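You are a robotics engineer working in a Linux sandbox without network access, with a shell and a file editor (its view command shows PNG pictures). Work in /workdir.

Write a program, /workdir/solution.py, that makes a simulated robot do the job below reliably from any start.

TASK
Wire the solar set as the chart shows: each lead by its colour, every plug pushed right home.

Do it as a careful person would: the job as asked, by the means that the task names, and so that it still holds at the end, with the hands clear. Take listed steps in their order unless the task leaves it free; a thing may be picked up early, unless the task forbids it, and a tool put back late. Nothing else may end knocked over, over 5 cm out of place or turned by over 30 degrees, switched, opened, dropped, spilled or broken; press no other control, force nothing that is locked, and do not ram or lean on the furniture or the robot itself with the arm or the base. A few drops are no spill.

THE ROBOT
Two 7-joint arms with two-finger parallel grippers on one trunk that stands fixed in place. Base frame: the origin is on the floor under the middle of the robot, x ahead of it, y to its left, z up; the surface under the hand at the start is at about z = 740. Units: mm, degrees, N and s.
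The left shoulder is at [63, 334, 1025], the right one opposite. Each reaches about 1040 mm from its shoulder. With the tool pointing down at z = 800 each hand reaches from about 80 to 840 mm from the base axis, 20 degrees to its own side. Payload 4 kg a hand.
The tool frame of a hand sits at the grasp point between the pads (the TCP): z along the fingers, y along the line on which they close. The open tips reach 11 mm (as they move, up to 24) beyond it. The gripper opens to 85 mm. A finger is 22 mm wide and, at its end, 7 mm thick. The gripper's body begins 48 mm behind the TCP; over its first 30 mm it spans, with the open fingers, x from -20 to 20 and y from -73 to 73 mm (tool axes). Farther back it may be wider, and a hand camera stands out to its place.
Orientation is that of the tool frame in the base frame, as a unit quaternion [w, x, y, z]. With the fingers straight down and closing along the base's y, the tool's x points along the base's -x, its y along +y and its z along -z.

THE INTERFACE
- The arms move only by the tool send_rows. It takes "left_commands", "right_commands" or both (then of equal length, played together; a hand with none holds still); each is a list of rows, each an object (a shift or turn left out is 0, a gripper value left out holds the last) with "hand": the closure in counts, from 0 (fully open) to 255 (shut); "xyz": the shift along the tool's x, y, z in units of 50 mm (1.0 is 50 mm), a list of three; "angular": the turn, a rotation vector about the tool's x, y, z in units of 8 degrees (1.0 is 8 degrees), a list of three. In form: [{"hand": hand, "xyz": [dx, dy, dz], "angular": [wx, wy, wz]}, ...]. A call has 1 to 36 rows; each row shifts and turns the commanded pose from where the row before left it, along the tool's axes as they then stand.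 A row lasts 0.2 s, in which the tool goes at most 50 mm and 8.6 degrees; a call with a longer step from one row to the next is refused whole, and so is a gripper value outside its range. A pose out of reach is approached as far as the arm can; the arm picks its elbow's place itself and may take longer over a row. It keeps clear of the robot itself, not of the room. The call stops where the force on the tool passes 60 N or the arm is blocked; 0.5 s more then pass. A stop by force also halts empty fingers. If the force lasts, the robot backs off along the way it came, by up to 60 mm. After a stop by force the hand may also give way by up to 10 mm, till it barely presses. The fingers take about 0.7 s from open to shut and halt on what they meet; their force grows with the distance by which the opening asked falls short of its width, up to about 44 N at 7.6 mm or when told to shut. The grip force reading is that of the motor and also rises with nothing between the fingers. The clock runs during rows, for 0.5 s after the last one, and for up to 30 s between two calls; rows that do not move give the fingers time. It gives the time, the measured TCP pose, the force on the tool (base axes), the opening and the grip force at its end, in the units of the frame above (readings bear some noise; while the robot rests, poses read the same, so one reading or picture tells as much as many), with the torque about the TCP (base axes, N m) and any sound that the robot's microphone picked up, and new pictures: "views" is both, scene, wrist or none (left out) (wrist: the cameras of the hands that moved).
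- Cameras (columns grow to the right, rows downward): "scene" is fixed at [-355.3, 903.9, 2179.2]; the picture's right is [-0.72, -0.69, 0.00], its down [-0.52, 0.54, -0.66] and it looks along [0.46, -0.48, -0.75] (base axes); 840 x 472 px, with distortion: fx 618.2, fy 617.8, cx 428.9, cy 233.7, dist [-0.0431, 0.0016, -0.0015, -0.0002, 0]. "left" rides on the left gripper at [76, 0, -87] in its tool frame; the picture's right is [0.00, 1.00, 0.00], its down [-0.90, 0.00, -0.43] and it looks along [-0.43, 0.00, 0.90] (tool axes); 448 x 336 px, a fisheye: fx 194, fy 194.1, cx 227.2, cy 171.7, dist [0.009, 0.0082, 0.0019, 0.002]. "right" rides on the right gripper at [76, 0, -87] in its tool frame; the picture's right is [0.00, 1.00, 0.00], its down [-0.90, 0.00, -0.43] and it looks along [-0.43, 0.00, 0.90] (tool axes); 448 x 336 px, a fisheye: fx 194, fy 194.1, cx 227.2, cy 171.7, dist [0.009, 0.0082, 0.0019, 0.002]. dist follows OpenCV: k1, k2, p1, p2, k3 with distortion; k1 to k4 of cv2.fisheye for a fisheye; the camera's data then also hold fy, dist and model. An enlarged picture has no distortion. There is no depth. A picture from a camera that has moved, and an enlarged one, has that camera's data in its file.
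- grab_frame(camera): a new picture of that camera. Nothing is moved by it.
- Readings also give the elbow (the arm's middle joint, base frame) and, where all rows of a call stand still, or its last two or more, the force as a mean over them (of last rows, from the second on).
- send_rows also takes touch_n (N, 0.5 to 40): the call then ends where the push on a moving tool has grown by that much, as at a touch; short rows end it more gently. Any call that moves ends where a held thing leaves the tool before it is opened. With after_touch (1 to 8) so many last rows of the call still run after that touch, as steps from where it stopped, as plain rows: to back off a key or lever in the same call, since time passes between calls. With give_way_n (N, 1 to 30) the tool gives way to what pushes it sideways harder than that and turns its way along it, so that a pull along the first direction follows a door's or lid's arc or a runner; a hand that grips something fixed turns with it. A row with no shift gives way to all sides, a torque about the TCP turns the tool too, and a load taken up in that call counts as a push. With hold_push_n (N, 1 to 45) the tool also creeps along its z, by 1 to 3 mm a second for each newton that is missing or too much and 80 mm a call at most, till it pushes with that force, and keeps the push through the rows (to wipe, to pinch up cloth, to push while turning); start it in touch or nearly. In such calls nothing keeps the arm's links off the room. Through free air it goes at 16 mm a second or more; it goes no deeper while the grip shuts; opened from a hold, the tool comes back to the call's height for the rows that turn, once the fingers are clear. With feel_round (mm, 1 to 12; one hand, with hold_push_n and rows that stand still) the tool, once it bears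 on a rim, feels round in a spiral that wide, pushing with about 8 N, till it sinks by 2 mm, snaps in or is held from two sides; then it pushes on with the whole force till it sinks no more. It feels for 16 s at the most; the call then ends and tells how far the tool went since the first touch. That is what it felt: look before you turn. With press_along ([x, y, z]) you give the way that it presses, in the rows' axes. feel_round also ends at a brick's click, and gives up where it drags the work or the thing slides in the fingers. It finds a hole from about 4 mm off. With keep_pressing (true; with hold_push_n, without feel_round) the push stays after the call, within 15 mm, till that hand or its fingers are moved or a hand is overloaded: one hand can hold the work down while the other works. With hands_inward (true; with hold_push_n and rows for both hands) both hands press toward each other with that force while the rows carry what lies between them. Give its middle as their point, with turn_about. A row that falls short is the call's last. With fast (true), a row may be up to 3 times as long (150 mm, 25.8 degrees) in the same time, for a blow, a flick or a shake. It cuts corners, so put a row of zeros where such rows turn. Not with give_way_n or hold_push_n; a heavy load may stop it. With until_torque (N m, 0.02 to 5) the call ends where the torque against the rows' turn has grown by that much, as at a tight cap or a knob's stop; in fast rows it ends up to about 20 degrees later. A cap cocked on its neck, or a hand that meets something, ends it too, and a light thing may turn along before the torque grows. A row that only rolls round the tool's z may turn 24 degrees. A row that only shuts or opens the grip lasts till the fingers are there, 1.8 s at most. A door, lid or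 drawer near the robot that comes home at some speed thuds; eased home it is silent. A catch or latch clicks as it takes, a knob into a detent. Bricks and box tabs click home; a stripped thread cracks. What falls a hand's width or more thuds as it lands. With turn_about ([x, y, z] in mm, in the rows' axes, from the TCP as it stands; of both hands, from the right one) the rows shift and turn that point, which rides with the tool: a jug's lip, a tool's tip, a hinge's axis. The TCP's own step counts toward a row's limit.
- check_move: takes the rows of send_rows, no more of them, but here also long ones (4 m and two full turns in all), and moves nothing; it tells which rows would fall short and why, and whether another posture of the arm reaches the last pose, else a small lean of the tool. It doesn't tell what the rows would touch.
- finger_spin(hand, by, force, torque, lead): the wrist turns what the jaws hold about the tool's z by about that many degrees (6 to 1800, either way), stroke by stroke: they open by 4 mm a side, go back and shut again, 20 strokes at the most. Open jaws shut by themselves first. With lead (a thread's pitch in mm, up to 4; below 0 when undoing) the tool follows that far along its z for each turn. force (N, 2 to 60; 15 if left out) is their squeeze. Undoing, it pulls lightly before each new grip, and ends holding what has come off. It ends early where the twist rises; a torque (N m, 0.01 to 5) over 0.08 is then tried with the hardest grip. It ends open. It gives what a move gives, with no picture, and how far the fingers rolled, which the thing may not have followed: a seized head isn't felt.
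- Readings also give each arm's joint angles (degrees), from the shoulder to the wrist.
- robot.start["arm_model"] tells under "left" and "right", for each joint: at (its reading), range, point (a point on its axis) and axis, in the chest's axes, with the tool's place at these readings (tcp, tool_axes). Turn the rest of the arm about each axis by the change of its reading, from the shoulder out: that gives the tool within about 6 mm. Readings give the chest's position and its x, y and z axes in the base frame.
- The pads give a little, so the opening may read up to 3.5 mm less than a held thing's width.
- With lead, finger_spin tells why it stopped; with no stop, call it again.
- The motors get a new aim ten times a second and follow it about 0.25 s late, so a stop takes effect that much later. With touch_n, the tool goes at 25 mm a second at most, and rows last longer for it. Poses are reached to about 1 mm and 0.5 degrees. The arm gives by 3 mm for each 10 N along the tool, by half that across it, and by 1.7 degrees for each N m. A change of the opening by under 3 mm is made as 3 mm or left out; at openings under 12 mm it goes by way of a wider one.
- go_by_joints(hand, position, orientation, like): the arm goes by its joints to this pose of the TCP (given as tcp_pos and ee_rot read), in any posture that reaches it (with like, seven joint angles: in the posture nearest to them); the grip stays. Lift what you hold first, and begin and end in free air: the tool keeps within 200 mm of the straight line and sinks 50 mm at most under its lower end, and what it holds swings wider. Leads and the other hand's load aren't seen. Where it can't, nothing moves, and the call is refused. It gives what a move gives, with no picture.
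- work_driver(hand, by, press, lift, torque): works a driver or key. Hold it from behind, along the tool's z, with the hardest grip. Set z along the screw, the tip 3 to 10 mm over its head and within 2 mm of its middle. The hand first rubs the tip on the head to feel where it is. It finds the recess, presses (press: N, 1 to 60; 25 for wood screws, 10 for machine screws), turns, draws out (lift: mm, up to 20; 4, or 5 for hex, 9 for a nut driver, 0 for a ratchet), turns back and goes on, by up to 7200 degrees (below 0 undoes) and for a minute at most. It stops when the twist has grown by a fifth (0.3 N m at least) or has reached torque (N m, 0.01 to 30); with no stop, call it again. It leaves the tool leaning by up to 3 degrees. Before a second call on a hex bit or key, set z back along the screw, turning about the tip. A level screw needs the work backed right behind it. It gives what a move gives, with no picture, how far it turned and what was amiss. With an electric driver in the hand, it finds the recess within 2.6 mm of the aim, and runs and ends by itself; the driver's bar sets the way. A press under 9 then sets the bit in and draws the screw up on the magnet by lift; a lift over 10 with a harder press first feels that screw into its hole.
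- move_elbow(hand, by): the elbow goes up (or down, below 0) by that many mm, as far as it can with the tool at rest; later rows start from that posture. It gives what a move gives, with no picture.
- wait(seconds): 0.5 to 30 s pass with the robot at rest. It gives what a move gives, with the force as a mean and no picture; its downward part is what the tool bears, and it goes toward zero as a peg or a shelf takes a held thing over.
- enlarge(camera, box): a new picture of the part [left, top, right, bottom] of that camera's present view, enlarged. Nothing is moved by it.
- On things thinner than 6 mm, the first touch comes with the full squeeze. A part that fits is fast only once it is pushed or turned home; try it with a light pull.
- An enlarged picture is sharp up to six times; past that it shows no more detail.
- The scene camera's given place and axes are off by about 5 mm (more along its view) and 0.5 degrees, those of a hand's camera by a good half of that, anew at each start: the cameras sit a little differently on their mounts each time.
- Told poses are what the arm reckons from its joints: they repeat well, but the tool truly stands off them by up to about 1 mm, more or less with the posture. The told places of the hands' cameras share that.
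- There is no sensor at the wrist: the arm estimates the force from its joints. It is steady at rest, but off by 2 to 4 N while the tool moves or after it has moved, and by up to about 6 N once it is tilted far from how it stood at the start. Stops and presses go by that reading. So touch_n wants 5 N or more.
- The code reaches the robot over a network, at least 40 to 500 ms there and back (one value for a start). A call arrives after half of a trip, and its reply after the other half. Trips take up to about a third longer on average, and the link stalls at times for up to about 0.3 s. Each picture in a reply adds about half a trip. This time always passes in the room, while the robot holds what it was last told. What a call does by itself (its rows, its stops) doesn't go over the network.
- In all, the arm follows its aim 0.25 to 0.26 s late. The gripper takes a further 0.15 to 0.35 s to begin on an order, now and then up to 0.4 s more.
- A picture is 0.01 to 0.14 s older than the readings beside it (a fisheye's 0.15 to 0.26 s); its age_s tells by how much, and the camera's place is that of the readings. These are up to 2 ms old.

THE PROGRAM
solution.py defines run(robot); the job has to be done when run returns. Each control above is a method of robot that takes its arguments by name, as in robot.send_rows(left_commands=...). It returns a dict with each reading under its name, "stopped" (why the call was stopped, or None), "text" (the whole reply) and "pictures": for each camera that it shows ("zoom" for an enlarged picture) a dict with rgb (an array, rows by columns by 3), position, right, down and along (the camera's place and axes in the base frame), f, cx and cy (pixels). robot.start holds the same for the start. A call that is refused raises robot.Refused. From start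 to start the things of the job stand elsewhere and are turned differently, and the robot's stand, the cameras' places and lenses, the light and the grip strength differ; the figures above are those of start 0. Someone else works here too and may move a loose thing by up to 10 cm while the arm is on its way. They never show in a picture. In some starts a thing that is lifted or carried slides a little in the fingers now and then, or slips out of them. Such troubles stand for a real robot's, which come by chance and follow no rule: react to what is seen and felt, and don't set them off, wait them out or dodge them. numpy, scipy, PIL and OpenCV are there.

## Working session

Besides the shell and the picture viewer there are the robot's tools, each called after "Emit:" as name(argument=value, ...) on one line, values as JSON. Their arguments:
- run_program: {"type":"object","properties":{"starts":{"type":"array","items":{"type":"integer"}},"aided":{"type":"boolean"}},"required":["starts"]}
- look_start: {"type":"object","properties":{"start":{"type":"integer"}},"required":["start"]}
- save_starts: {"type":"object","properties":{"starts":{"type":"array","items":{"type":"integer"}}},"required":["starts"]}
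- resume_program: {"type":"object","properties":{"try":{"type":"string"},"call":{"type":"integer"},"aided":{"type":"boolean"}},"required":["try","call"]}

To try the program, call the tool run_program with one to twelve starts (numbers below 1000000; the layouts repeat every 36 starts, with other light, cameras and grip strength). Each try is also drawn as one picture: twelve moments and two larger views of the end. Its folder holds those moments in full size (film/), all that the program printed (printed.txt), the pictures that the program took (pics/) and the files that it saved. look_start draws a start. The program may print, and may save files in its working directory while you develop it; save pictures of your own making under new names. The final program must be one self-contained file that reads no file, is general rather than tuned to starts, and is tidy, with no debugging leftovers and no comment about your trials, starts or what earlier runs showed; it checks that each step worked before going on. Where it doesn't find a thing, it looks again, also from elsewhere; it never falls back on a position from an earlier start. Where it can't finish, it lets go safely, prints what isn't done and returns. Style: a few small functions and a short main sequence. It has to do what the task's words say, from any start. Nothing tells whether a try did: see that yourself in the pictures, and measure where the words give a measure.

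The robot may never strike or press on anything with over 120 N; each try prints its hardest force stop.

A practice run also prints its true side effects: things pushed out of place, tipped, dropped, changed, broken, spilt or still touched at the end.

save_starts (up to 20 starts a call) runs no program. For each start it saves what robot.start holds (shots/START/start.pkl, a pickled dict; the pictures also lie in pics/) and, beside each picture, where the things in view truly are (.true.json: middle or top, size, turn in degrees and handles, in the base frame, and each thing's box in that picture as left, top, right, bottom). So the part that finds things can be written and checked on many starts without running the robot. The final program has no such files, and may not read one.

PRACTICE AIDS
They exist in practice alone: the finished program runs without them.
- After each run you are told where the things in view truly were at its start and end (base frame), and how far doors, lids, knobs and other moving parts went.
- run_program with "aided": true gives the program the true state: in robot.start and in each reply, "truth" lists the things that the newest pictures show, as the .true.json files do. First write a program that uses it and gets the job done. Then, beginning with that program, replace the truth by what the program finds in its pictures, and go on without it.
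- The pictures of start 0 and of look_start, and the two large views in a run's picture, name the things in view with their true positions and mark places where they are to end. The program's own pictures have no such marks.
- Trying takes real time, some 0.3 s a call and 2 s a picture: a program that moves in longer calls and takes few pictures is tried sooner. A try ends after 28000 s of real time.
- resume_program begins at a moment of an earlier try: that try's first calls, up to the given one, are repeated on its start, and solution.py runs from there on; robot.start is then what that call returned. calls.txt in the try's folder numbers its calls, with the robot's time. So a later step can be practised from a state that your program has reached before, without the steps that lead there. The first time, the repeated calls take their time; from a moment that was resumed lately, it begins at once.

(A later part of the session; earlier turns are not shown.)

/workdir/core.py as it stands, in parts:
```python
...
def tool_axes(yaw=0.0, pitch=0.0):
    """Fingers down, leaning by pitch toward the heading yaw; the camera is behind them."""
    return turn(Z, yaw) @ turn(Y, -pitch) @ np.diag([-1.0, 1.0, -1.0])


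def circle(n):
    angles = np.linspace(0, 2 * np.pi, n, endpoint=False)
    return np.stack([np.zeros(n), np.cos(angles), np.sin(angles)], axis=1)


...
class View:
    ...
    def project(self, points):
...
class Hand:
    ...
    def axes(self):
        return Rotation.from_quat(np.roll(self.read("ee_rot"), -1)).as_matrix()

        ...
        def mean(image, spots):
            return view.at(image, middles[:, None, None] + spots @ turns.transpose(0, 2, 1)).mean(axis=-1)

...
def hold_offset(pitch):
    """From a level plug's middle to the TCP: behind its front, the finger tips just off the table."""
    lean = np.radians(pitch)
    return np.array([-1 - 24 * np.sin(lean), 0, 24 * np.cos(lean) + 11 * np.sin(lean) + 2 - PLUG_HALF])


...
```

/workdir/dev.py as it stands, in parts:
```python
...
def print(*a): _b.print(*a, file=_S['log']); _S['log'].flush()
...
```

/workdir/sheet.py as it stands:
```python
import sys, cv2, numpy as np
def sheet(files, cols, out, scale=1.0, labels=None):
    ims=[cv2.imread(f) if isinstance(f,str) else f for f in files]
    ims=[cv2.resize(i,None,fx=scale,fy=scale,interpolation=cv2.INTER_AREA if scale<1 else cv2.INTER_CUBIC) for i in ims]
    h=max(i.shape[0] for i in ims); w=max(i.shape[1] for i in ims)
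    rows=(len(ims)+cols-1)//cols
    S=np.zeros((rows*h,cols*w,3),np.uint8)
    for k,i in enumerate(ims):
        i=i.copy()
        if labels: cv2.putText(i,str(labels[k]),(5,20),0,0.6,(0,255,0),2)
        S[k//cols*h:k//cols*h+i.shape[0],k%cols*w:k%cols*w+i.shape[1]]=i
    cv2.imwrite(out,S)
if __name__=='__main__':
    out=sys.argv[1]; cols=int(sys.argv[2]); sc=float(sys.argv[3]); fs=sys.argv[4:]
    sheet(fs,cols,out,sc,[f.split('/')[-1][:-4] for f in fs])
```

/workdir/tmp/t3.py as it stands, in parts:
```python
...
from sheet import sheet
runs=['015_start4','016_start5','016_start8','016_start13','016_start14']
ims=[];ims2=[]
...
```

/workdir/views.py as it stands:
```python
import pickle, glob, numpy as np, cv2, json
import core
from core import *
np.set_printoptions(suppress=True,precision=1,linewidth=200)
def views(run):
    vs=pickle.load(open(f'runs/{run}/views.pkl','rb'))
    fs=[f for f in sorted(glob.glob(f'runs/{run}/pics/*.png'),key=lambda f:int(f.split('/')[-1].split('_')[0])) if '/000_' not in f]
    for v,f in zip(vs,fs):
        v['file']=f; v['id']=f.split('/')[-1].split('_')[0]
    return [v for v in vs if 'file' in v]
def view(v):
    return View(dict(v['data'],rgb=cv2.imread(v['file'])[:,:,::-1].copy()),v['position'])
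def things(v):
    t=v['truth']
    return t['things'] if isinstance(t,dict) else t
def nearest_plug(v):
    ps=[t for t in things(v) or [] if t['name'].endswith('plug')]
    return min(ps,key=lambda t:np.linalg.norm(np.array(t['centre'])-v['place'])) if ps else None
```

View /workdir/tmp/a.png

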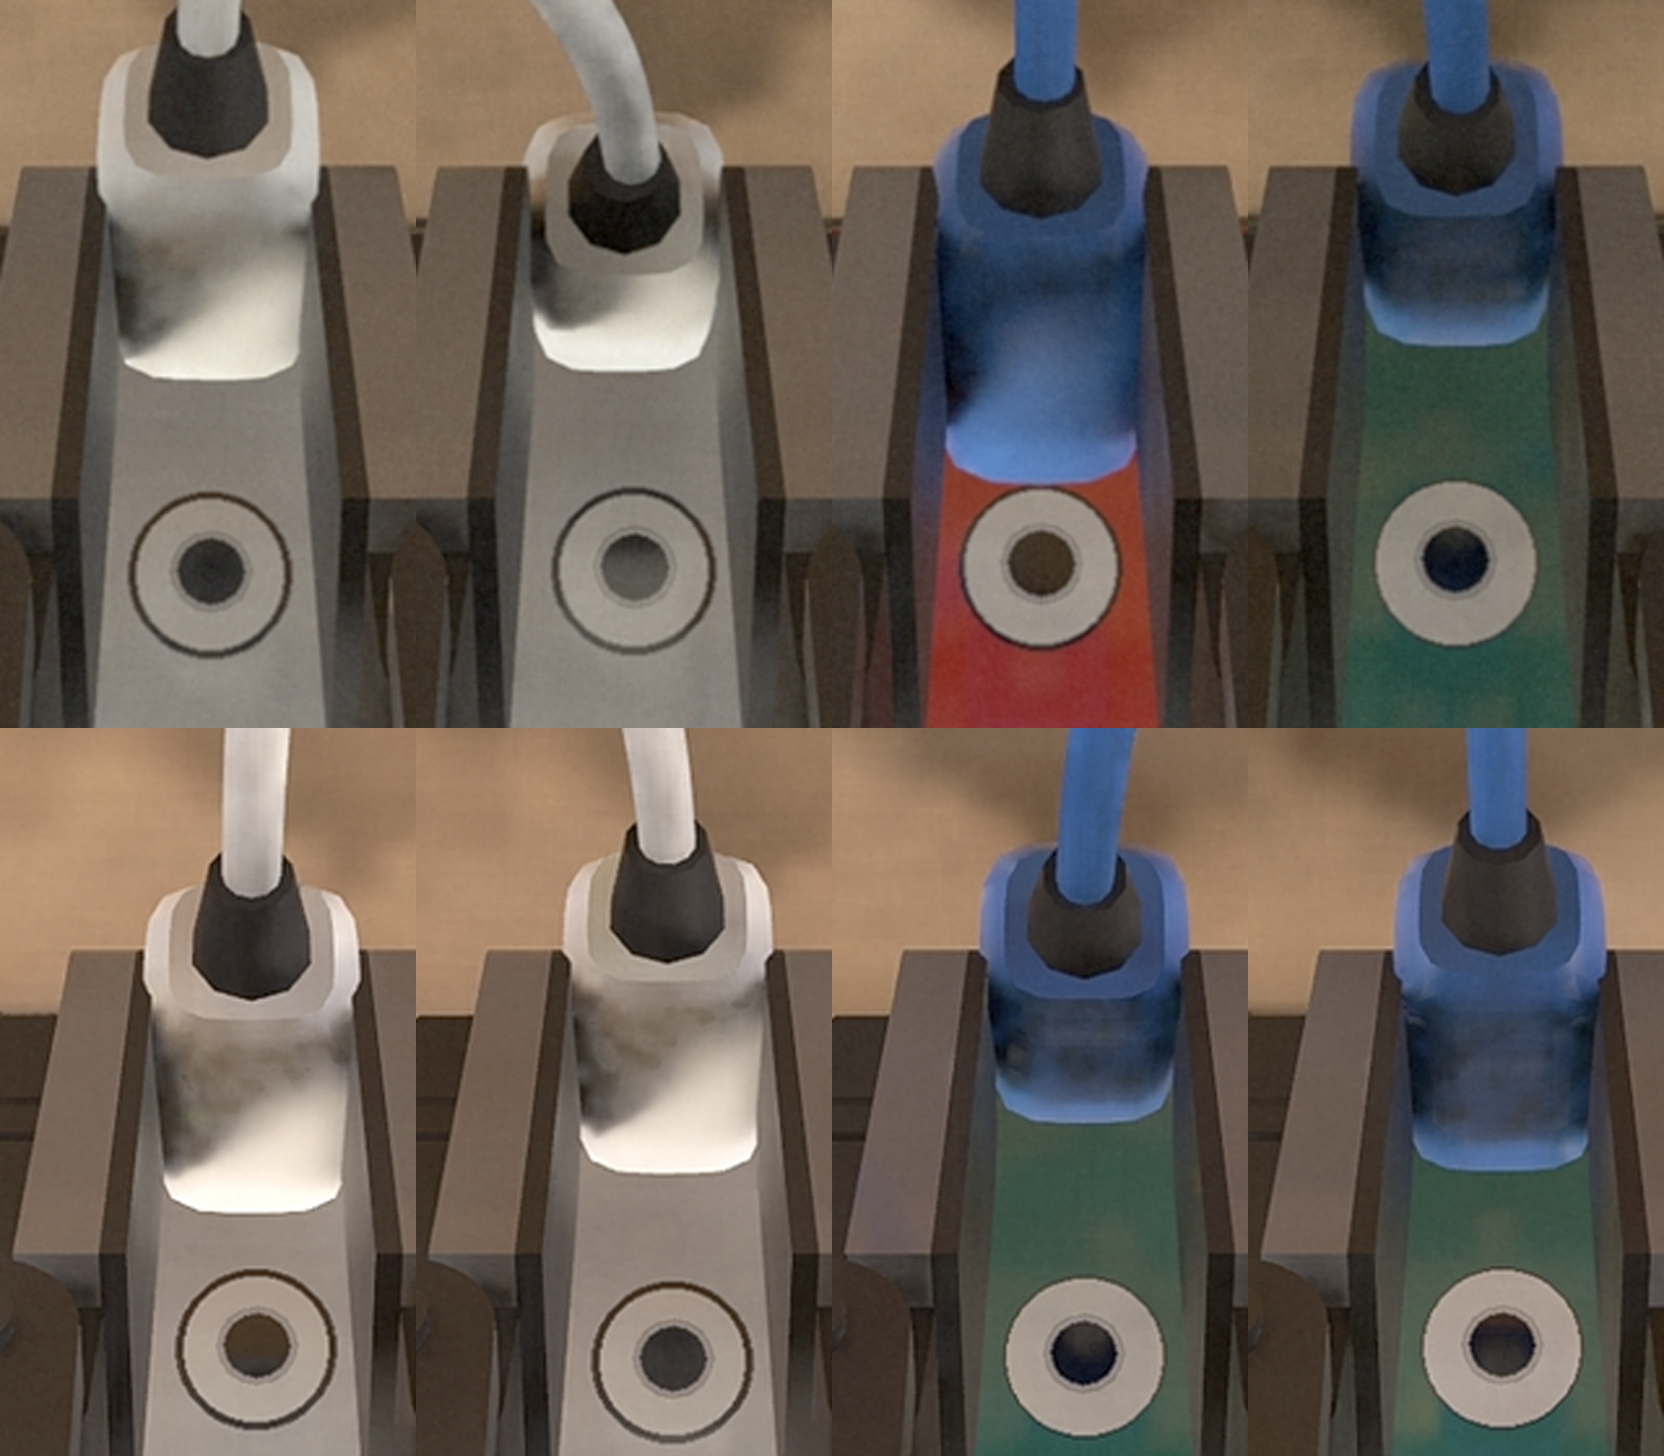

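```bash
cd /workdir && cat > efit.py <<'E'
from views import *
def arc(x, radius, start, end, n, power=1.0):
    """Points round the x axis at angles from straight up; a power under 1 squares them off."""
    a=np.radians(np.linspace(start,end,n)); p=np.stack([0*a,np.sin(a),np.cos(a)],1)
    return x*X+radius*np.sign(p)*np.abs(p)**power
def segments(*curves):
    return np.concatenate([np.stack([c[:-1],c[1:]],1) for c in curves])
def remap(image,px):
    sh=px.shape[:-1]; p=px.reshape(-1,2).astype(np.float32); n=len(p); pad=(-n)%1000
    p=np.vstack([p,np.zeros((pad,2),np.float32)]).reshape(-1,1000,2)
    return cv2.remap(image,p,None,cv2.INTER_LINEAR,borderMode=cv2.BORDER_REPLICATE).reshape(n+pad,-1)[:n].reshape(*sh,-1)
def edge_score(view,edges,gap,each=False):
    a,b=np.moveaxis(view.project(edges),-2,0)
    across=(b-a)[...,::-1]*[1,-1]; across*=gap/(np.linalg.norm(across,axis=-1,keepdims=True)+1e-6)
    img=cv2.GaussianBlur(view.log,(0,0),gap/1.5)
    step=np.linalg.norm(remap(img,(a+b)/2+across)-remap(img,(a+b)/2-across),axis=-1)
    s=step/(step+K)
    return s if each else s.mean(-1)
K=0.4
def placed(edges,middle,axes,p):
    rot=Rotation.from_rotvec(p[:,3:],degrees=True).as_matrix()
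    return middle+p[:,:3]@axes.T, rot
def fit6(view,edges,middle,axes,spans,first=3000,gaps=(5,3,2,1.3,1,1),frame=None):
    """spans: half ranges of the shift (right, down, along the line of sight) and of the turn about own axes"""
    rng=np.random.default_rng(0)
    if frame is None:
        sight=(middle-view.position)/np.linalg.norm(middle-view.position)
        down=np.cross(sight,view.axes[0]); down/=np.linalg.norm(down)
        frame=np.array([np.cross(down,sight),down,sight])
    spans=np.array(spans,float)
    p=rng.uniform(-1,1,(first,6))*spans
    for gap,spread in zip(gaps,(0.12,0.08,0.05,0.03,0.015,0)):
        m=middle+p[:,:3]@frame; r=axes@Rotation.from_rotvec(p[:,3:],degrees=True).as_matrix()
        score=edge_score(view,m[:,None,None]+np.einsum('nij,mkj->nmki',r,edges,optimize=True),gap)
        order=np.argsort(-score)[:20]
        best=(m[order[0]],r[order[0]],score[order[0]])
        top=p[order]
        step=np.repeat(top,40,0)+0.6*(top[rng.integers(20,size=800)]-top[rng.integers(20,size=800)])*rng.uniform(size=(800,1))
        p=np.clip(np.vstack([top,step+rng.normal(size=(800,6))*spread*spans*rng.uniform(size=(800,1))]),-spans,spans)
    return best
def held_edges(r1=4.1,r2=3.0,rc=2.15,hr=6.0,xf=13.0,h=8.0,pw=0.43,zs=2.0,xb=-12.5,xe=-24.0):
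    line=np.linspace
    return segments(arc(-15,r1,-95,95,13),arc(xe,rc,-80,80,6),arc(-15,hr,-120,120,15,pw),arc(xf,h,-55,55,15,pw),
        *[line([-16,s*(r1-(r1-r2)/9),0],[xe+1,s*(r2+(r1-r2)/9),0],4) for s in (1,-1)],
        *[line([-8,s*h,zs],[xf,s*h,zs],6) for s in (1,-1)],
        *[arc(xb,h,s*80,s*135,6,pw) for s in (1,-1)])
def ring_edges(ro=8.0,ri=3.2): return segments(arc(0,ro,0,360,25),arc(0,ri,0,360,17))
def draw(view,edges,scale=2,box=None,im=None):
    if im is None: im=cv2.resize(np.clip((view.data['rgb'][:,:,::-1]/255.)**0.7*255,0,255).astype(np.uint8),None,fx=scale,fy=scale,interpolation=cv2.INTER_CUBIC)
    for a,b in (view.project(edges)+0.5)*scale-0.5:
        cv2.circle(im,tuple(np.round((a+b)*8).astype(int).tolist()),16,(0,255,0),-1,cv2.LINE_AA,4)
    return im
RUNS=['015_start4','016_start5','016_start8','016_start13','016_start14']
def row(run):
    l=[x for x in open(f'runs/{run}/log.txt') if x.startswith('ROW')][0].split(); return float(l[1]),float(l[2])
def true_plug(v):
    t=nearest_plug(v); return np.array(t['centre'],float),t
E
cat > tmp/t4.py <<'E'
import sys,time; sys.path.insert(0,'/workdir')
from efit import *
from sheet import sheet
ims=[];E=[]
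for run in RUNS:
    face,yc=row(run)
    for v in views(run):
        if v['who']!='before_socket': continue
        V=view(v); level=v['axes']@tool_axes(0,25).T; mid=v['place']-level@hold_offset(25)
        t0=time.time()
        m,r,s=fit6(V,held_edges(),mid,level,[2,10,14,8,35,6])
        ring=np.array([face,yc+min((360,195,72,24,-24,-72,-182,-335),key=lambda u:abs(u+yc-mid[1])),780])
        rm,_,rs=fit6(V,ring_edges(),ring,np.eye(3),[5,5,8,0,0,0])
        c,t=true_plug(v); tilt=np.degrees(np.arcsin(r[2,0])); yaw=np.degrees(np.arctan2(r[1,0],r[0,0]))
        e=[*(m-c),tilt-(t['tilt']-90),yaw-(t['yaw']+90),*(rm-ring)]; E.append(e)
        print(run[4:],v['id'],v['side'][0],t['name'][0],'true',c-mid,t['tilt']-90,'err',np.array(e[:5]),round(s,2),'ring',rm-ring,round(rs,2))
        im=draw(V,m+held_edges()@r.T); im=draw(V,rm+ring_edges(),im=im); ims.append(im[130:700,290:610])
print(np.median(E,0),np.std(E,0),time.time()-t0)
sheet(ims[:18],6,'tmp/a.png',0.85)
E
python3 tmp/t4.py
```

```text
start4 024 l w true [-3.7 -0.2 -4.9] 0 err [-5.  -1.9  0.2 -0.4  1.9] 0.53 ring [ 5.2 -2.2 -3. ] 0.74
start4 039 l w true [ 7.5 -0.7 -7.6] -15 err [-6.  -0.9  0.2  0.3  5. ] 0.51 ring [ 4.9 -2.  -3.4] 0.68
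start4 053 l b true [-1.7  0.2  1.8] 10 err [-6.5 -2.4  0.7 -1.8  1.9] 0.5 ring [-1.1 -2.3 -1.3] 0.78
start4 067 l b true [ 0.6 -0.4 -8.3] -11 err [-6.2 -1.5  1.1  0.4  4. ] 0.46 ring [-8.  -2.2  1.1] 0.78
start4 084 r y true [-6.2 -0.1 -5.5] -14 err [ 4.9  0.  -3.3 -0.1  0.3] 0.51 ring [ 2.3 -0.7 -2. ] 0.73
start4 099 r y true [-1.7  0.8 -3.7] -10 err [ 6.6 -1.  -4.5  0.3 -0. ] 0.57 ring [ 1.7 -1.  -1.3] 0.72
start4 113 r r true [1.3 0.  2. ] 18 err [ 8.3 -0.2 -4.6  2.8 -0.1] 0.57 ring [ 7.4  0.1 -3. ] 0.71
start5 025 l w true [-2.5 -0.1 -0.2] 0 err [ 6.1  0.1 -2.8 -0.4 -0.2] 0.55 ring [-0.5  0.2  0.1] 0.8
start5 039 l w true [ 0.1 -0.1 -5. ] 0 err [ 5.7 -0.1 -2.7 -0.4  0.2] 0.56 ring [ 5.7  0.5 -2.6] 0.75
start5 053 l b true [-1.  -0.8 -7.2] -13 err [ 4.8  0.6 -2.1 -0.9  0.9] 0.56 ring [ 3.   0.3 -0.9] 0.8
start5 068 l b true [-1.7 -0.6 -4.2] 0 err [ 6.   0.4 -3.3  0.1  0.3] 0.52 ring [ 3.2  0.6 -1.5] 0.8
start5 084 r y true [-1.7  0.6 -4.9] -14 err [-0.7 -2.6 17.5 29.2  2.9] 0.39 ring [-1.8 -5.  -0.1] 0.58
start5 098 r y true [ 5.9  0.6 -5. ] -10 err [ -5.3  -2.3  -5.8 -23.4  -4.3] 0.41 ring [ 2.9 -3.7 -2. ] 0.38
start5 112 r r true [-0.7  1.  -1.8] 0 err [ 14.3  -2.8   4.5 -19.8   6.5] 0.34 ring [ 4.5 -5.  -1.7] 0.57
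start5 126 r r true [ 1.6  0.2 -2.2] -10 err [14.8 -1.9  3.6 45.  -1.2] 0.39 ring [ 0.1 -5.  -0.6] 0.53
start8 026 l w true [ 9.1  0.4 -2. ] 0 err [ 2.   0.2 -2.   0.1  0.6] 0.64 ring [ 2.9  0.9 -1.4] 0.68
start8 041 l w true [-1.2 -0.3 -7.1] -15 err [ 1.1  1.  -0.5 -0.2  0.7] 0.57 ring [ 2.   0.5 -0.7] 0.69
start8 056 l b true [-4.6  0.1 -2.2] 0 err [ 3.6  0.8 -1.5  0.3  0.4] 0.51 ring [-1.1  0.8  0.4] 0.74
start8 072 r y true [-3.4 -1.  -3.6] -9 err [-7.6  3.   2.8 -0.3 -1.5] 0.52 ring [-7.5  2.9  2.8] 0.76
start8 088 r b true [ 1.3 -0.9  1.2] 18 err [-6.1  2.9  2.7  1.1 -0.8] 0.49 ring [-7.3  2.5  3.3] 0.69
start8 103 r y true [-2.9 -0.2 -0.1] 0 err [-6.9  2.1  2.2  0.1 -1.6] 0.5 ring [ 1.5 -0.3 -0.1] 0.77
start8 117 r r true [-4.3 -0.2  2.7] 18 err [-7.4  2.3  3.1  0.3 -1.1] 0.55 ring [-1.3  2.8  1.1] 0.75
start8 131 r r true [ 0.6 -0.4 -3.9] 0 err [-8.7  2.3  3.2 -1.1 -2.1] 0.47 ring [-1.1  2.9  1. ] 0.8
start13 025 l w true [-3.   0.5 -3. ] 0 err [ 3.2  0.2 -0.7 -0.8 -0. ] 0.56 ring [ 1.1  0.5 -0.4] 0.72
start13 039 l w true [ 4.7  0.2 -3. ] 0 err [ 4.4  0.5 -1.2  0.1  0.3] 0.6 ring [0.  0.4 0.1] 0.72
start13 054 l b true [1.6 0.1 1.7] 10 err [ 5.3  0.8 -2.3  0.1  0.2] 0.54 ring [-0.1  0.2  0.7] 0.76
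start13 070 r b true [-1.3  0.3 -1.4] 17 err [ 2.9  0.4 -1.7  0.8  0.2] 0.54 ring [-2.   0.  -0.3] 0.77
start13 085 r y true [ 4.8 -0.1 -6.3] -15 err [ 1.4  0.6 -1.7 -0.4 -1. ] 0.62 ring [-1.7  0.  -0. ] 0.77
start13 101 r y true [-5.  -0.   0.7] 18 err [ 3.   0.6 -3.2  0.7 -0.4] 0.6 ring [-6.5 -2.7  1. ] 0.75
start13 116 r r true [-0.6 -0.1 -0.7] 0 err [ 2.3  0.7 -2.3 -0.4 -0.2] 0.53 ring [ 6.   0.4 -3.3] 0.79
start14 026 l w true [-3.   1.5 -3.1] -10 err [ 4.4 -1.7 -3.3 -0.8 -0.2] 0.54 ring [ 3.7 -2.  -2.6] 0.74
start14 043 l w true [-4.6  1.9 -0.4] -10 err [ 4.1 -2.  -3.4 -0.6 -0.7] 0.53 ring [-0.8 -2.  -0.8] 0.8
start14 058 l b true [ 0.5  1.2 -0.3] 1 err [ 5.2 -1.1 -3.4 -0.8  0. ] 0.56 ring [ 1.5 -1.5 -1.3] 0.8
start14 073 l b true [-3.9  1.3 -5.8] -15 err [ 2.7 -1.4 -2.  -1.2  0.2] 0.5 ring [ 1.7 -1.3 -1.8] 0.81
start14 088 l y true [-4.1  1.3 -1.1] 10 err [ 4.6 -1.4 -3.4 -0.9  0.1] 0.6 ring [ 1.9 -1.3 -1.3] 0.78
start14 104 r y true [ 0.3  0.7 -0.4] 0 err [ 6.  -1.1 -5.  -0.4 -0.4] 0.54 ring [-3.  -3.8 -1.2] 0.7
start14 118 r r true [-2.5  0.4 -3.7] 3 err [ 6.5 -0.7 -5.  -0.3 -0.8] 0.58 ring [ 6.9 -1.3 -4.5] 0.78
start14 133 r r true [-1.4  0.5  0.5] 0 err [ 6.2 -0.7 -4.4  0.1 -0.3] 0.55 ring [ 7.  -1.2 -4.2] 0.76
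[ 3.4 -0.  -2.  -0.3 -0.   1.5 -0.5 -1. ] [ 5.8  1.5  4.  10.   1.9  3.9  2.   1.7] 0.18840265274047852
```

View /workdir/tmp/a.png

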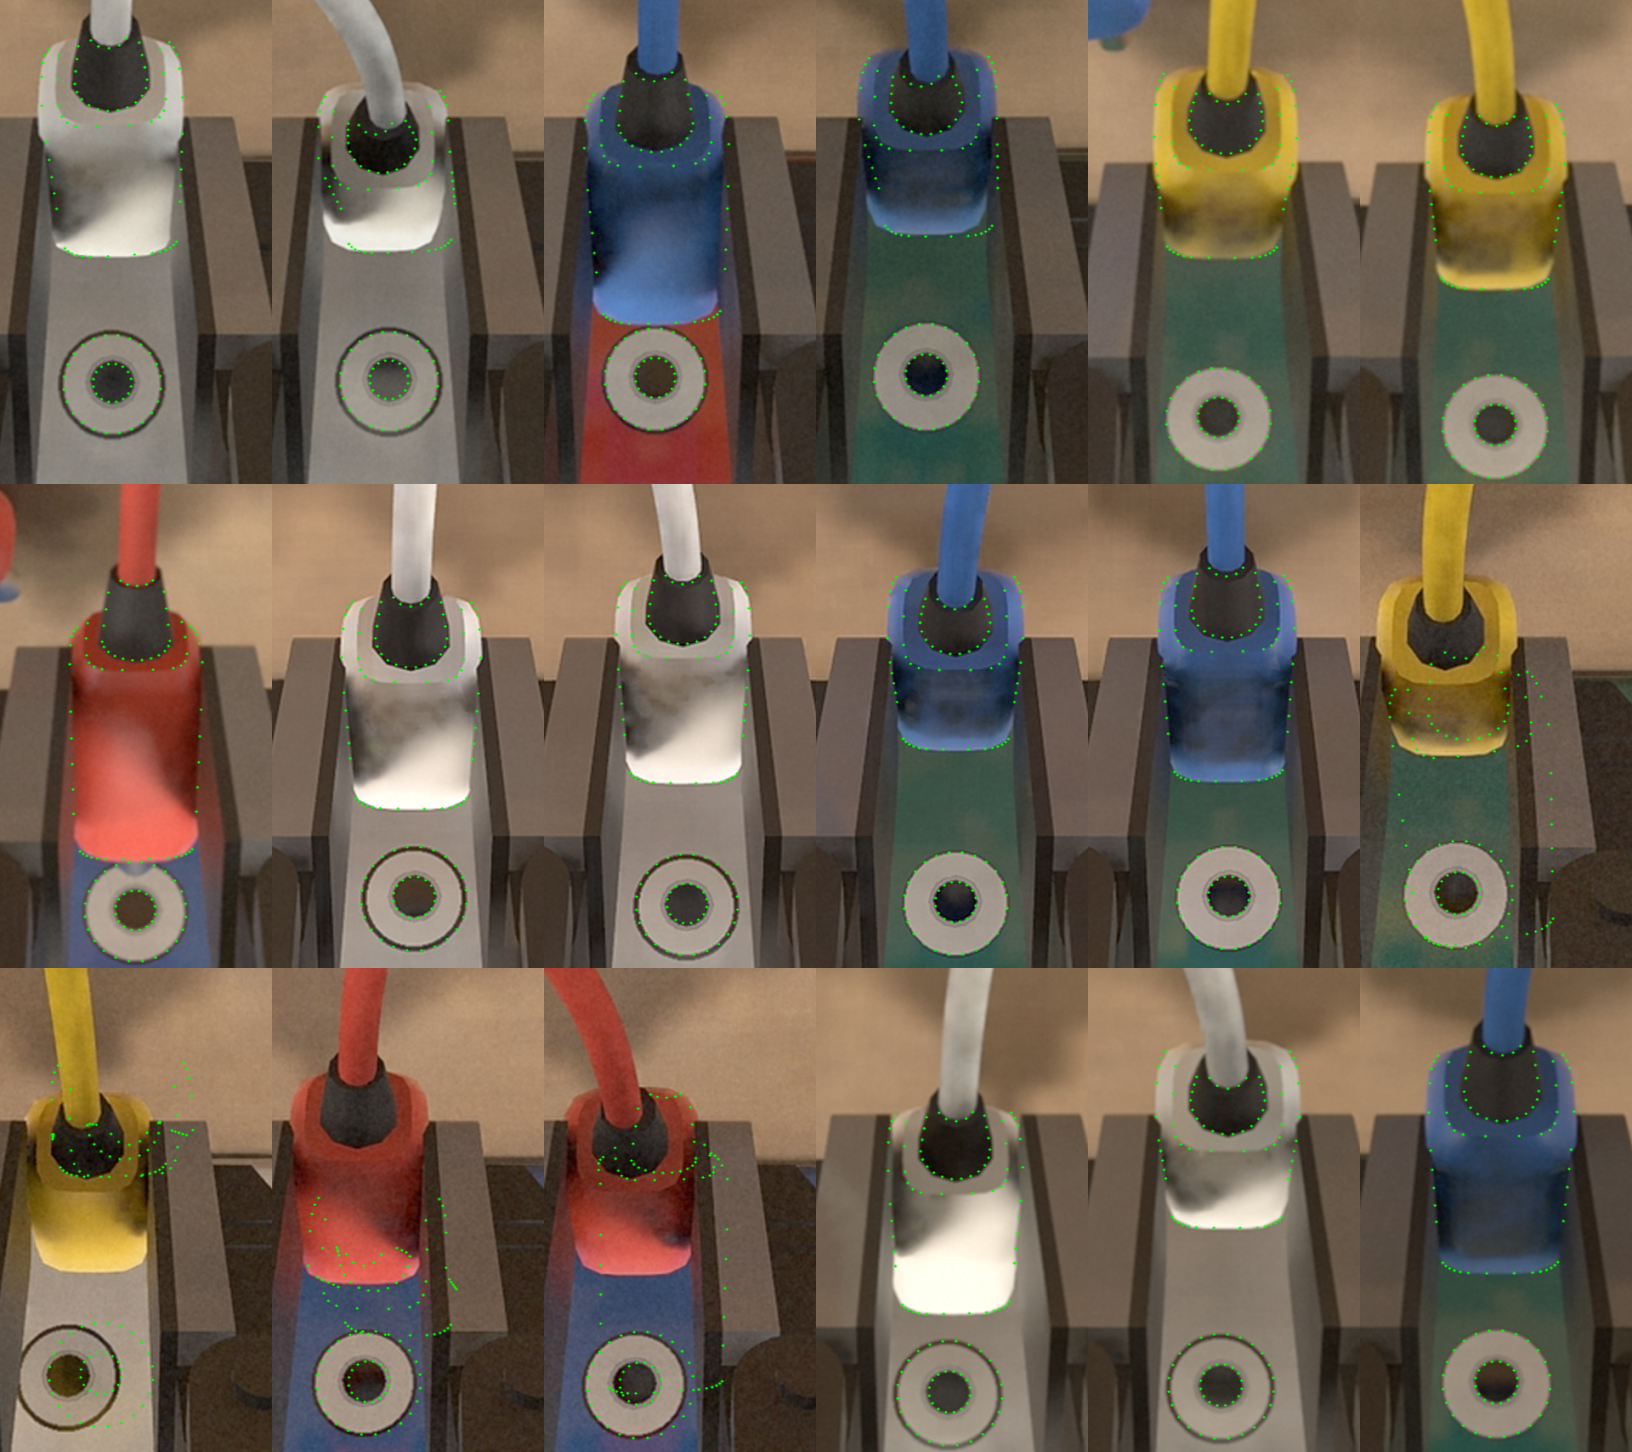

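```bash
cd /workdir && cat > tmp/t5.py <<'E'
import sys,time; sys.path.insert(0,'/workdir')
from efit import *
from sheet import sheet
def pad_edges(half=14.2,yo=7.0,yr=1.7,tip=23.0,base=-14.0,xn=11.0,xf=-11.0):
    line=np.linspace; c=[]
    for s in (1,-1):
        c+=[line([xn,s*(half+y),base+1],[xn,s*(half+y),tip-1],7) for y in (0,yr,yo)]
        c+=[line([xf,s*half,base+1],[xf,s*half,tip-1],7)]
        c+=[line([xn,s*(half+yr),z],[xn,s*(half+yo),z],6) for z in (tip,base)]
        c+=[line([xn,s*half,tip],[xf,s*half,tip],4)]
    return segments(*c)
P0=dict(half=14.2,yo=7.0,yr=1.7,tip=23.0,base=-14.0,xn=11.0,xf=-11.0)
data=[(run,v,view(v)) for run in RUNS+['012_start0','012_start1','012_start2','014_start3','014_start7','014_start9'] for v in views(run) if v['who']=='calibrate']
if __name__=='__main__':
  ims=[]
  for run,v,V in data:
    m,r,s=fit6(V,pad_edges(**P0),v['place'],v['axes'],[10,10,10,0,0,0],first=6000)
    print(run,v['side'],v['mount']-v['axes'].T@(m-v['place']),round(s,2))
    ims.append(draw(V,m+pad_edges(**P0)@r.T)[150:750])
  sheet(ims[:4],2,'tmp/a.png',0.95)
E
python3 tmp/t5.py
```

```text
015_start4 left [ 76.3  -0.7 -82.1] 0.43
015_start4 right [ 77.8  -1.5 -91.3] 0.52
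016_start5 left [ 79.4   0.2 -87.9] 0.52
016_start5 right [ 79.3   3.1 -85.7] 0.45
016_start8 left [ 74.6  -2.2 -83.8] 0.43
016_start8 right [ 71.7  -1.9 -79.3] 0.43
016_start13 left [ 73.8  -3.1 -86.5] 0.45
016_start13 right [ 78.2   2.4 -85.7] 0.46
016_start14 left [ 76.3  -1.  -85. ] 0.47
016_start14 right [ 76.5   1.1 -84.3] 0.47
012_start0 left [ 78.4  -1.1 -89.4] 0.46
012_start0 right [ 72.9  -0.9 -85. ] 0.47
012_start1 left [ 79.2  -1.5 -93.7] 0.48
012_start1 right [ 77.    1.9 -87.9] 0.46
012_start2 left [ 78.4   0.9 -85.3] 0.47
012_start2 right [ 76.3   3.9 -89.6] 0.49
014_start3 left [ 72.5   1.  -87.4] 0.47
014_start3 right [ 71.8  -0.3 -85.4] 0.49
014_start7 left [ 78.5   1.8 -91. ] 0.48
014_start7 right [ 77.   -1.7 -84.4] 0.45
014_start9 left [ 77.9  -2.6 -85. ] 0.48
014_start9 right [ 76.8   1.4 -86.8] 0.45
```

View /workdir/tmp/a.png

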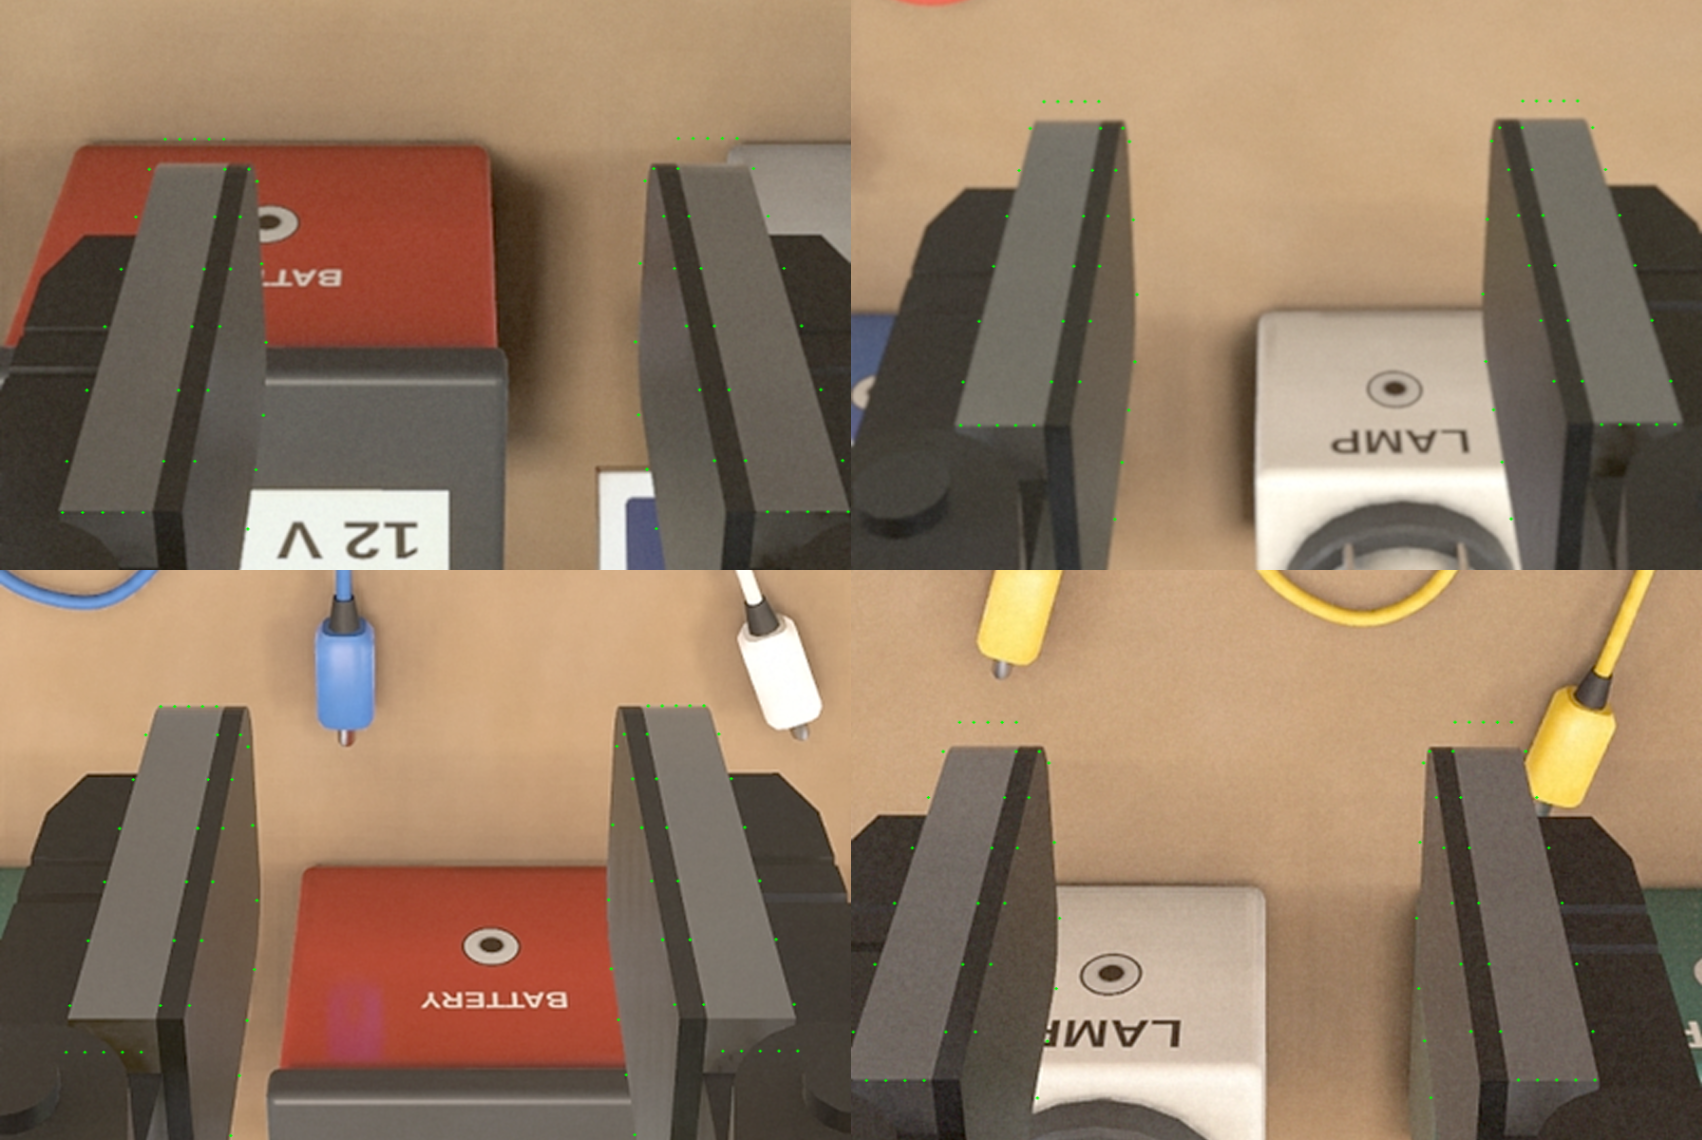

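```bash
cd /workdir && cat > tmp/t6.py <<'E'
import sys,time; sys.path.insert(0,'/workdir'); sys.path.insert(0,'/workdir/tmp')
from t5 import *
from scipy.optimize import minimize
P=dict(half=14.2,yo=6.6,yr=1.5,tip=22.5,base=-11.0,xn=11.0,xf=-11.0)
def poses(P): return [fit6(V,pad_edges(**P),v['place'],v['axes'],[10,10,10,0,0,0],first=6000) for run,v,V in data]
for it in range(7):
    F=poses(P); print({k:round(x,2) for k,x in P.items()},np.mean([f[2] for f in F]).round(3),np.mean([v['mount']-v['axes'].T@(f[0]-v['place']) for f,(run,v,V) in zip(F,data)],0))
    for k in ('yo','yr','tip','base','xf'):
        c=P[k]+np.arange(-1.5,1.51,0.1)*(0.3 if k[0]=='y' else 1)
        sc=sum(edge_score(V,np.array([m+pad_edges(**dict(P,**{k:x}))@r.T for x in c]),1.2) for (m,r,s),(run,v,V) in zip(F,data))
        P[k]=float(c[sc.argmax()])
ims=[]
for (m,r,s),(run,v,V) in zip(F,data):
    print(run,v['side'],v['mount']-v['axes'].T@(m-v['place']),round(s,2)); ims.append(draw(V,m+pad_edges(**P)@r.T)[150:750])
sheet(ims[:4],2,'tmp/a.png',0.7)
E
python3 tmp/t6.py
```

```text
{'half': 14.2, 'yo': 6.6, 'yr': 1.5, 'tip': 22.5, 'base': -11.0, 'xn': 11.0, 'xf': -11.0} 0.549 [ 75.7  -0.  -83.8]
{'half': 14.2, 'yo': 6.57, 'yr': 1.53, 'tip': 22.6, 'base': -11.0, 'xn': 11.0, 'xf': -11.0} 0.554 [ 75.7  -0.  -83.8]
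{'half': 14.2, 'yo': 6.57, 'yr': 1.53, 'tip': 22.7, 'base': -11.0, 'xn': 11.0, 'xf': -10.9} 0.555 [ 75.7  -0.  -83.8]
{'half': 14.2, 'yo': 6.57, 'yr': 1.56, 'tip': 22.7, 'base': -11.0, 'xn': 11.0, 'xf': -10.9} 0.555 [ 75.7  -0.  -83.8]
{'half': 14.2, 'yo': 6.6, 'yr': 1.56, 'tip': 22.7, 'base': -11.0, 'xn': 11.0, 'xf': -10.9} 0.556 [ 75.8  -0.  -83.9]
{'half': 14.2, 'yo': 6.6, 'yr': 1.56, 'tip': 22.7, 'base': -11.0, 'xn': 11.0, 'xf': -10.9} 0.556 [ 75.8  -0.  -83.9]
{'half': 14.2, 'yo': 6.6, 'yr': 1.56, 'tip': 22.7, 'base': -11.0, 'xn': 11.0, 'xf': -10.9} 0.556 [ 75.8  -0.  -83.9]
015_start4 left [ 76.   -0.7 -78.8] 0.55
015_start4 right [ 77.1  -1.5 -87.6] 0.58
016_start5 left [ 78.6   0.1 -86.7] 0.61
016_start5 right [ 78.8   3.  -82.2] 0.55
016_start8 left [ 74.   -2.2 -80.2] 0.54
016_start8 right [ 71.5  -1.9 -76.1] 0.54
016_start13 left [ 73.1  -3.  -82.8] 0.54
016_start13 right [ 77.4   2.4 -84.4] 0.54
016_start14 left [ 75.5  -0.9 -84. ] 0.6
016_start14 right [ 76.    1.1 -83.9] 0.6
012_start0 left [ 77.6  -1.2 -88.5] 0.58
012_start0 right [ 72.5  -0.8 -81.5] 0.56
012_start1 left [ 78.4  -1.4 -89.8] 0.52
012_start1 right [ 76.4   1.8 -84.2] 0.6
012_start2 left [ 77.5   0.9 -83.6] 0.51
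012_start2 right [ 75.7   3.9 -85.9] 0.51
014_start3 left [ 71.8   1.  -83.6] 0.58
014_start3 right [ 71.6  -0.3 -82.1] 0.62
014_start7 left [ 77.7   1.8 -89.7] 0.51
014_start7 right [ 76.4  -1.7 -83.8] 0.54
014_start9 left [ 77.1  -2.6 -83.4] 0.5
014_start9 right [ 76.1   1.4 -83.1] 0.55
```

View /workdir/tmp/a.png

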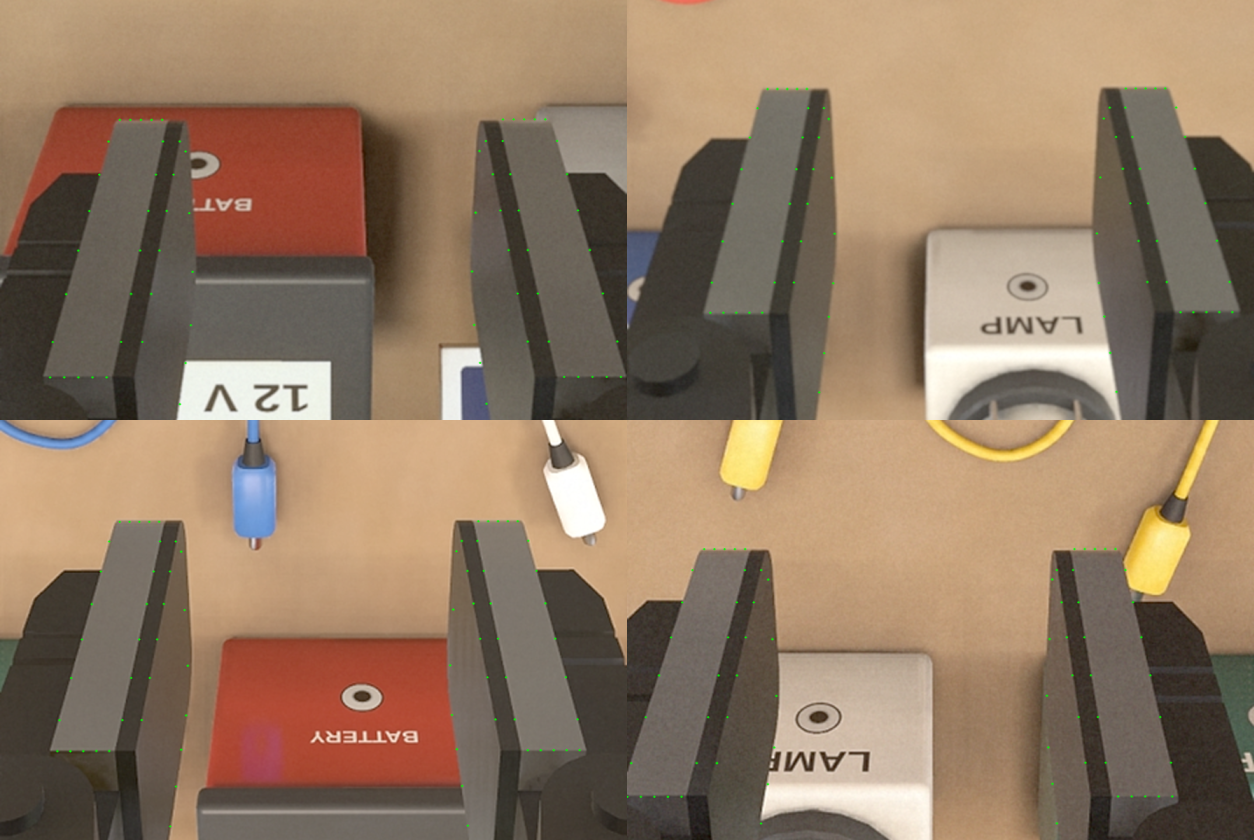

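```bash
cd /workdir && cat > tmp/t7.py <<'E'
import sys,time; sys.path.insert(0,'/workdir'); sys.path.insert(0,'/workdir/tmp')
from t5 import *
P=dict(half=14.2,yo=6.6,yr=1.55,tip=20.4,base=-13.3,xn=11.0,xf=-11.0)
MOUNT={}
for run,v,V in data:
    m,r,s=fit6(V,pad_edges(**P),v['place'],v['axes'],[12,12,12,0,0,0],first=8000); MOUNT[run,v['side']]=v['mount']-v['axes'].T@(m-v['place'])
def cview(run,v):
    v=dict(v,position=v['place']+v['axes']@MOUNT[run,v['side']]); return view(v)
H=[(run,v,cview(run,v)) for run in RUNS+['012_start0','012_start1','012_start2'] for v in views(run) if v['who'] in('before_socket','plug_in')]
def held(Q,k=0):
    out=[]
    for run,v,V in H:
        level=v['axes']@tool_axes(0,25).T; mid=v['place']-level@hold_offset(25)
        out.append(fit6(V,held_edges(**Q),mid,level,[2,12,16,8,45,5],first=6000))
    return out
if __name__=='__main__':
  Q=dict(r1=4.1,r2=3.0,rc=2.15,hr=6.0,xf=13.0,h=8.0,pw=0.43,zs=2.0,xb=-12.5,xe=-24.0)
  for it in range(5):
    F=held(Q)
    E=np.array([[*(m-true_plug(v)[0]),np.degrees(np.arcsin(r[2,0]))-true_plug(v)[1]['tilt']+90] for (m,r,s),(run,v,V) in zip(F,H)])
    print({k:round(x,2) for k,x in Q.items()},np.mean([f[2] for f in F]).round(3),np.median(E,0),1.5*np.median(abs(E-np.median(E,0)),0))
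    if it==4: break
    for k,w in dict(r1=.3,r2=.4,rc=.3,hr=.4,xf=1,pw=.1,zs=2,xb=1.5,xe=1).items():
        c=Q[k]+np.linspace(-w,w,21)
        sc=sum(edge_score(V,np.array([m+held_edges(**dict(Q,**{k:x}))@r.T for x in c]),1.2) for (m,r,s),(run,v,V) in zip(F,H))
        Q[k]=float(c[sc.argmax()])
  for e,f,(run,v,V) in zip(E,F,H):
    if abs(e-np.median(E,0)).max()>2.2: print(run,v['id'],v['side'],e,round(f[2],2),true_plug(v)[1]['tilt'])
  R=[]
  for run,v,V in H:
    if run[:3]=='012': continue
    face,yc=row(run)
    ring=np.array([face,yc+min((360,195,72,24,-24,-72,-182,-335),key=lambda u:abs(u+yc-v['place'][1])),780])
    rm,_,rs=fit6(V,ring_edges(),ring,np.eye(3),[0,5,5,0,0,0],frame=np.eye(3)); R.append([*(rm-ring),rs*10])
  print(np.array(R).T[1:]); print(np.mean(R,0),np.std(R,0))
E
python3 tmp/t7.py
```

```text
{'r1': 4.1, 'r2': 3.0, 'rc': 2.15, 'hr': 6.0, 'xf': 13.0, 'h': 8.0, 'pw': 0.43, 'zs': 2.0, 'xb': -12.5, 'xe': -24.0} 0.542 [ 3.   0.  -1.9 -0.2] [1.2 0.7 1.1 0.5]
{'r1': 4.4, 'r2': 3.28, 'rc': 1.97, 'hr': 6.0, 'xf': 12.9, 'h': 8.0, 'pw': 0.47, 'zs': 2.0, 'xb': -12.2, 'xe': -24.1} 0.591 [ 2.7  0.1 -1.5  0. ] [1.7 0.8 1.  0.7]
{'r1': 4.4, 'r2': 3.24, 'rc': 2.03, 'hr': 6.04, 'xf': 12.9, 'h': 8.0, 'pw': 0.49, 'zs': 1.8, 'xb': -12.2, 'xe': -24.1} 0.597 [ 2.5  0.1 -1.5 -0. ] [1.7 0.8 1.1 0.7]
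{'r1': 4.4, 'r2': 3.24, 'rc': 2.09, 'hr': 6.08, 'xf': 12.9, 'h': 8.0, 'pw': 0.51, 'zs': 1.6, 'xb': -12.2, 'xe': -24.1} 0.6 [ 2.5  0.1 -1.5  0.1] [1.7 0.8 1.2 0.5]
{'r1': 4.4, 'r2': 3.2, 'rc': 2.12, 'hr': 6.08, 'xf': 12.9, 'h': 8.0, 'pw': 0.51, 'zs': 1.6, 'xb': -12.2, 'xe': -24.1} 0.6 [ 2.4  0.1 -1.4  0. ] [1.5 0.6 1.  0.7]
015_start4 053 left [ 4.9  0.  -2.1  0.6] 0.59 100
015_start4 084 right [-0.2  0.1 -1.   0.5] 0.56 76
015_start4 113 right [ 3.3 -0.3 -2.4  3.5] 0.59 108
016_start5 098 right [ 4.6 -0.7 -2.3  0.7] 0.61 80
016_start13 085 right [-0.5 -0.1 -0.7 -0.3] 0.67 75
016_start14 104 right [ 3.8 -1.2 -4.1  0.2] 0.59 90
016_start14 118 right [ 3.4 -0.7 -3.7 -0.3] 0.62 93
016_start14 133 right [ 4.2 -0.8 -3.7  0.7] 0.58 90
012_start1 067 right [ 4.6 -0.9 -2.3  0.6] 0.57 90
012_start1 110 right [ 4.6  0.1 -2.7 -0.1] 0.6 90
012_start2 288 left [-0.5  0.2 -0.7 -7. ] 0.5 58
012_start2 334 left [14.8 -0.2  0.9  6. ] 0.4 48
012_start2 405 left [0.2 0.2 1.5 0.2] 0.59 71
012_start2 448 left [-0.7 -0.1  0.2 -4.7] 0.52 55
[[ 0.5  0.9  0.5  0.6 -0.7 -1.   0.   0.6  0.6  0.4  0.7 -0.4 -3.5 -0.4 -0.7  0.1 -0.1  0.1  0.4  0.1 -2.7 -0.   0.4 -0.1 -0.2 -0.4 -0.8 -0.7 -3.5  0.  -1.8 -1.7 -1.4 -1.2 -1.1 -3.9 -1.  -1.3]
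 [ 0.3 -0.5 -0.5 -0.1 -1.  -0.5 -0.2 -0.4 -0.3  0.3 -0.3 -0.4 -0.2 -0.2 -0.6 -0.7 -0.1 -0.2 -0.4 -0.  -0.2 -0.1 -0.4 -0.  -0.1  0.5 -1.2 -0.8 -1.8 -1.2 -1.3 -1.4 -0.8 -1.2 -0.7 -2.7 -2.  -1.9]
 [ 7.5  6.7  7.   7.9  7.1  7.1  6.8  7.6  7.4  8.   8.   7.9  7.8  7.3  7.3  6.7  6.7  7.4  7.7  7.   7.7  6.8  7.   7.2  7.2  7.6  7.7  7.6  7.5  7.1  7.4  7.6  8.   8.1  7.8  7.   7.   6.9]]
[ 0.  -0.6 -0.6  7.4] [0.  1.2 0.7 0.4]
```

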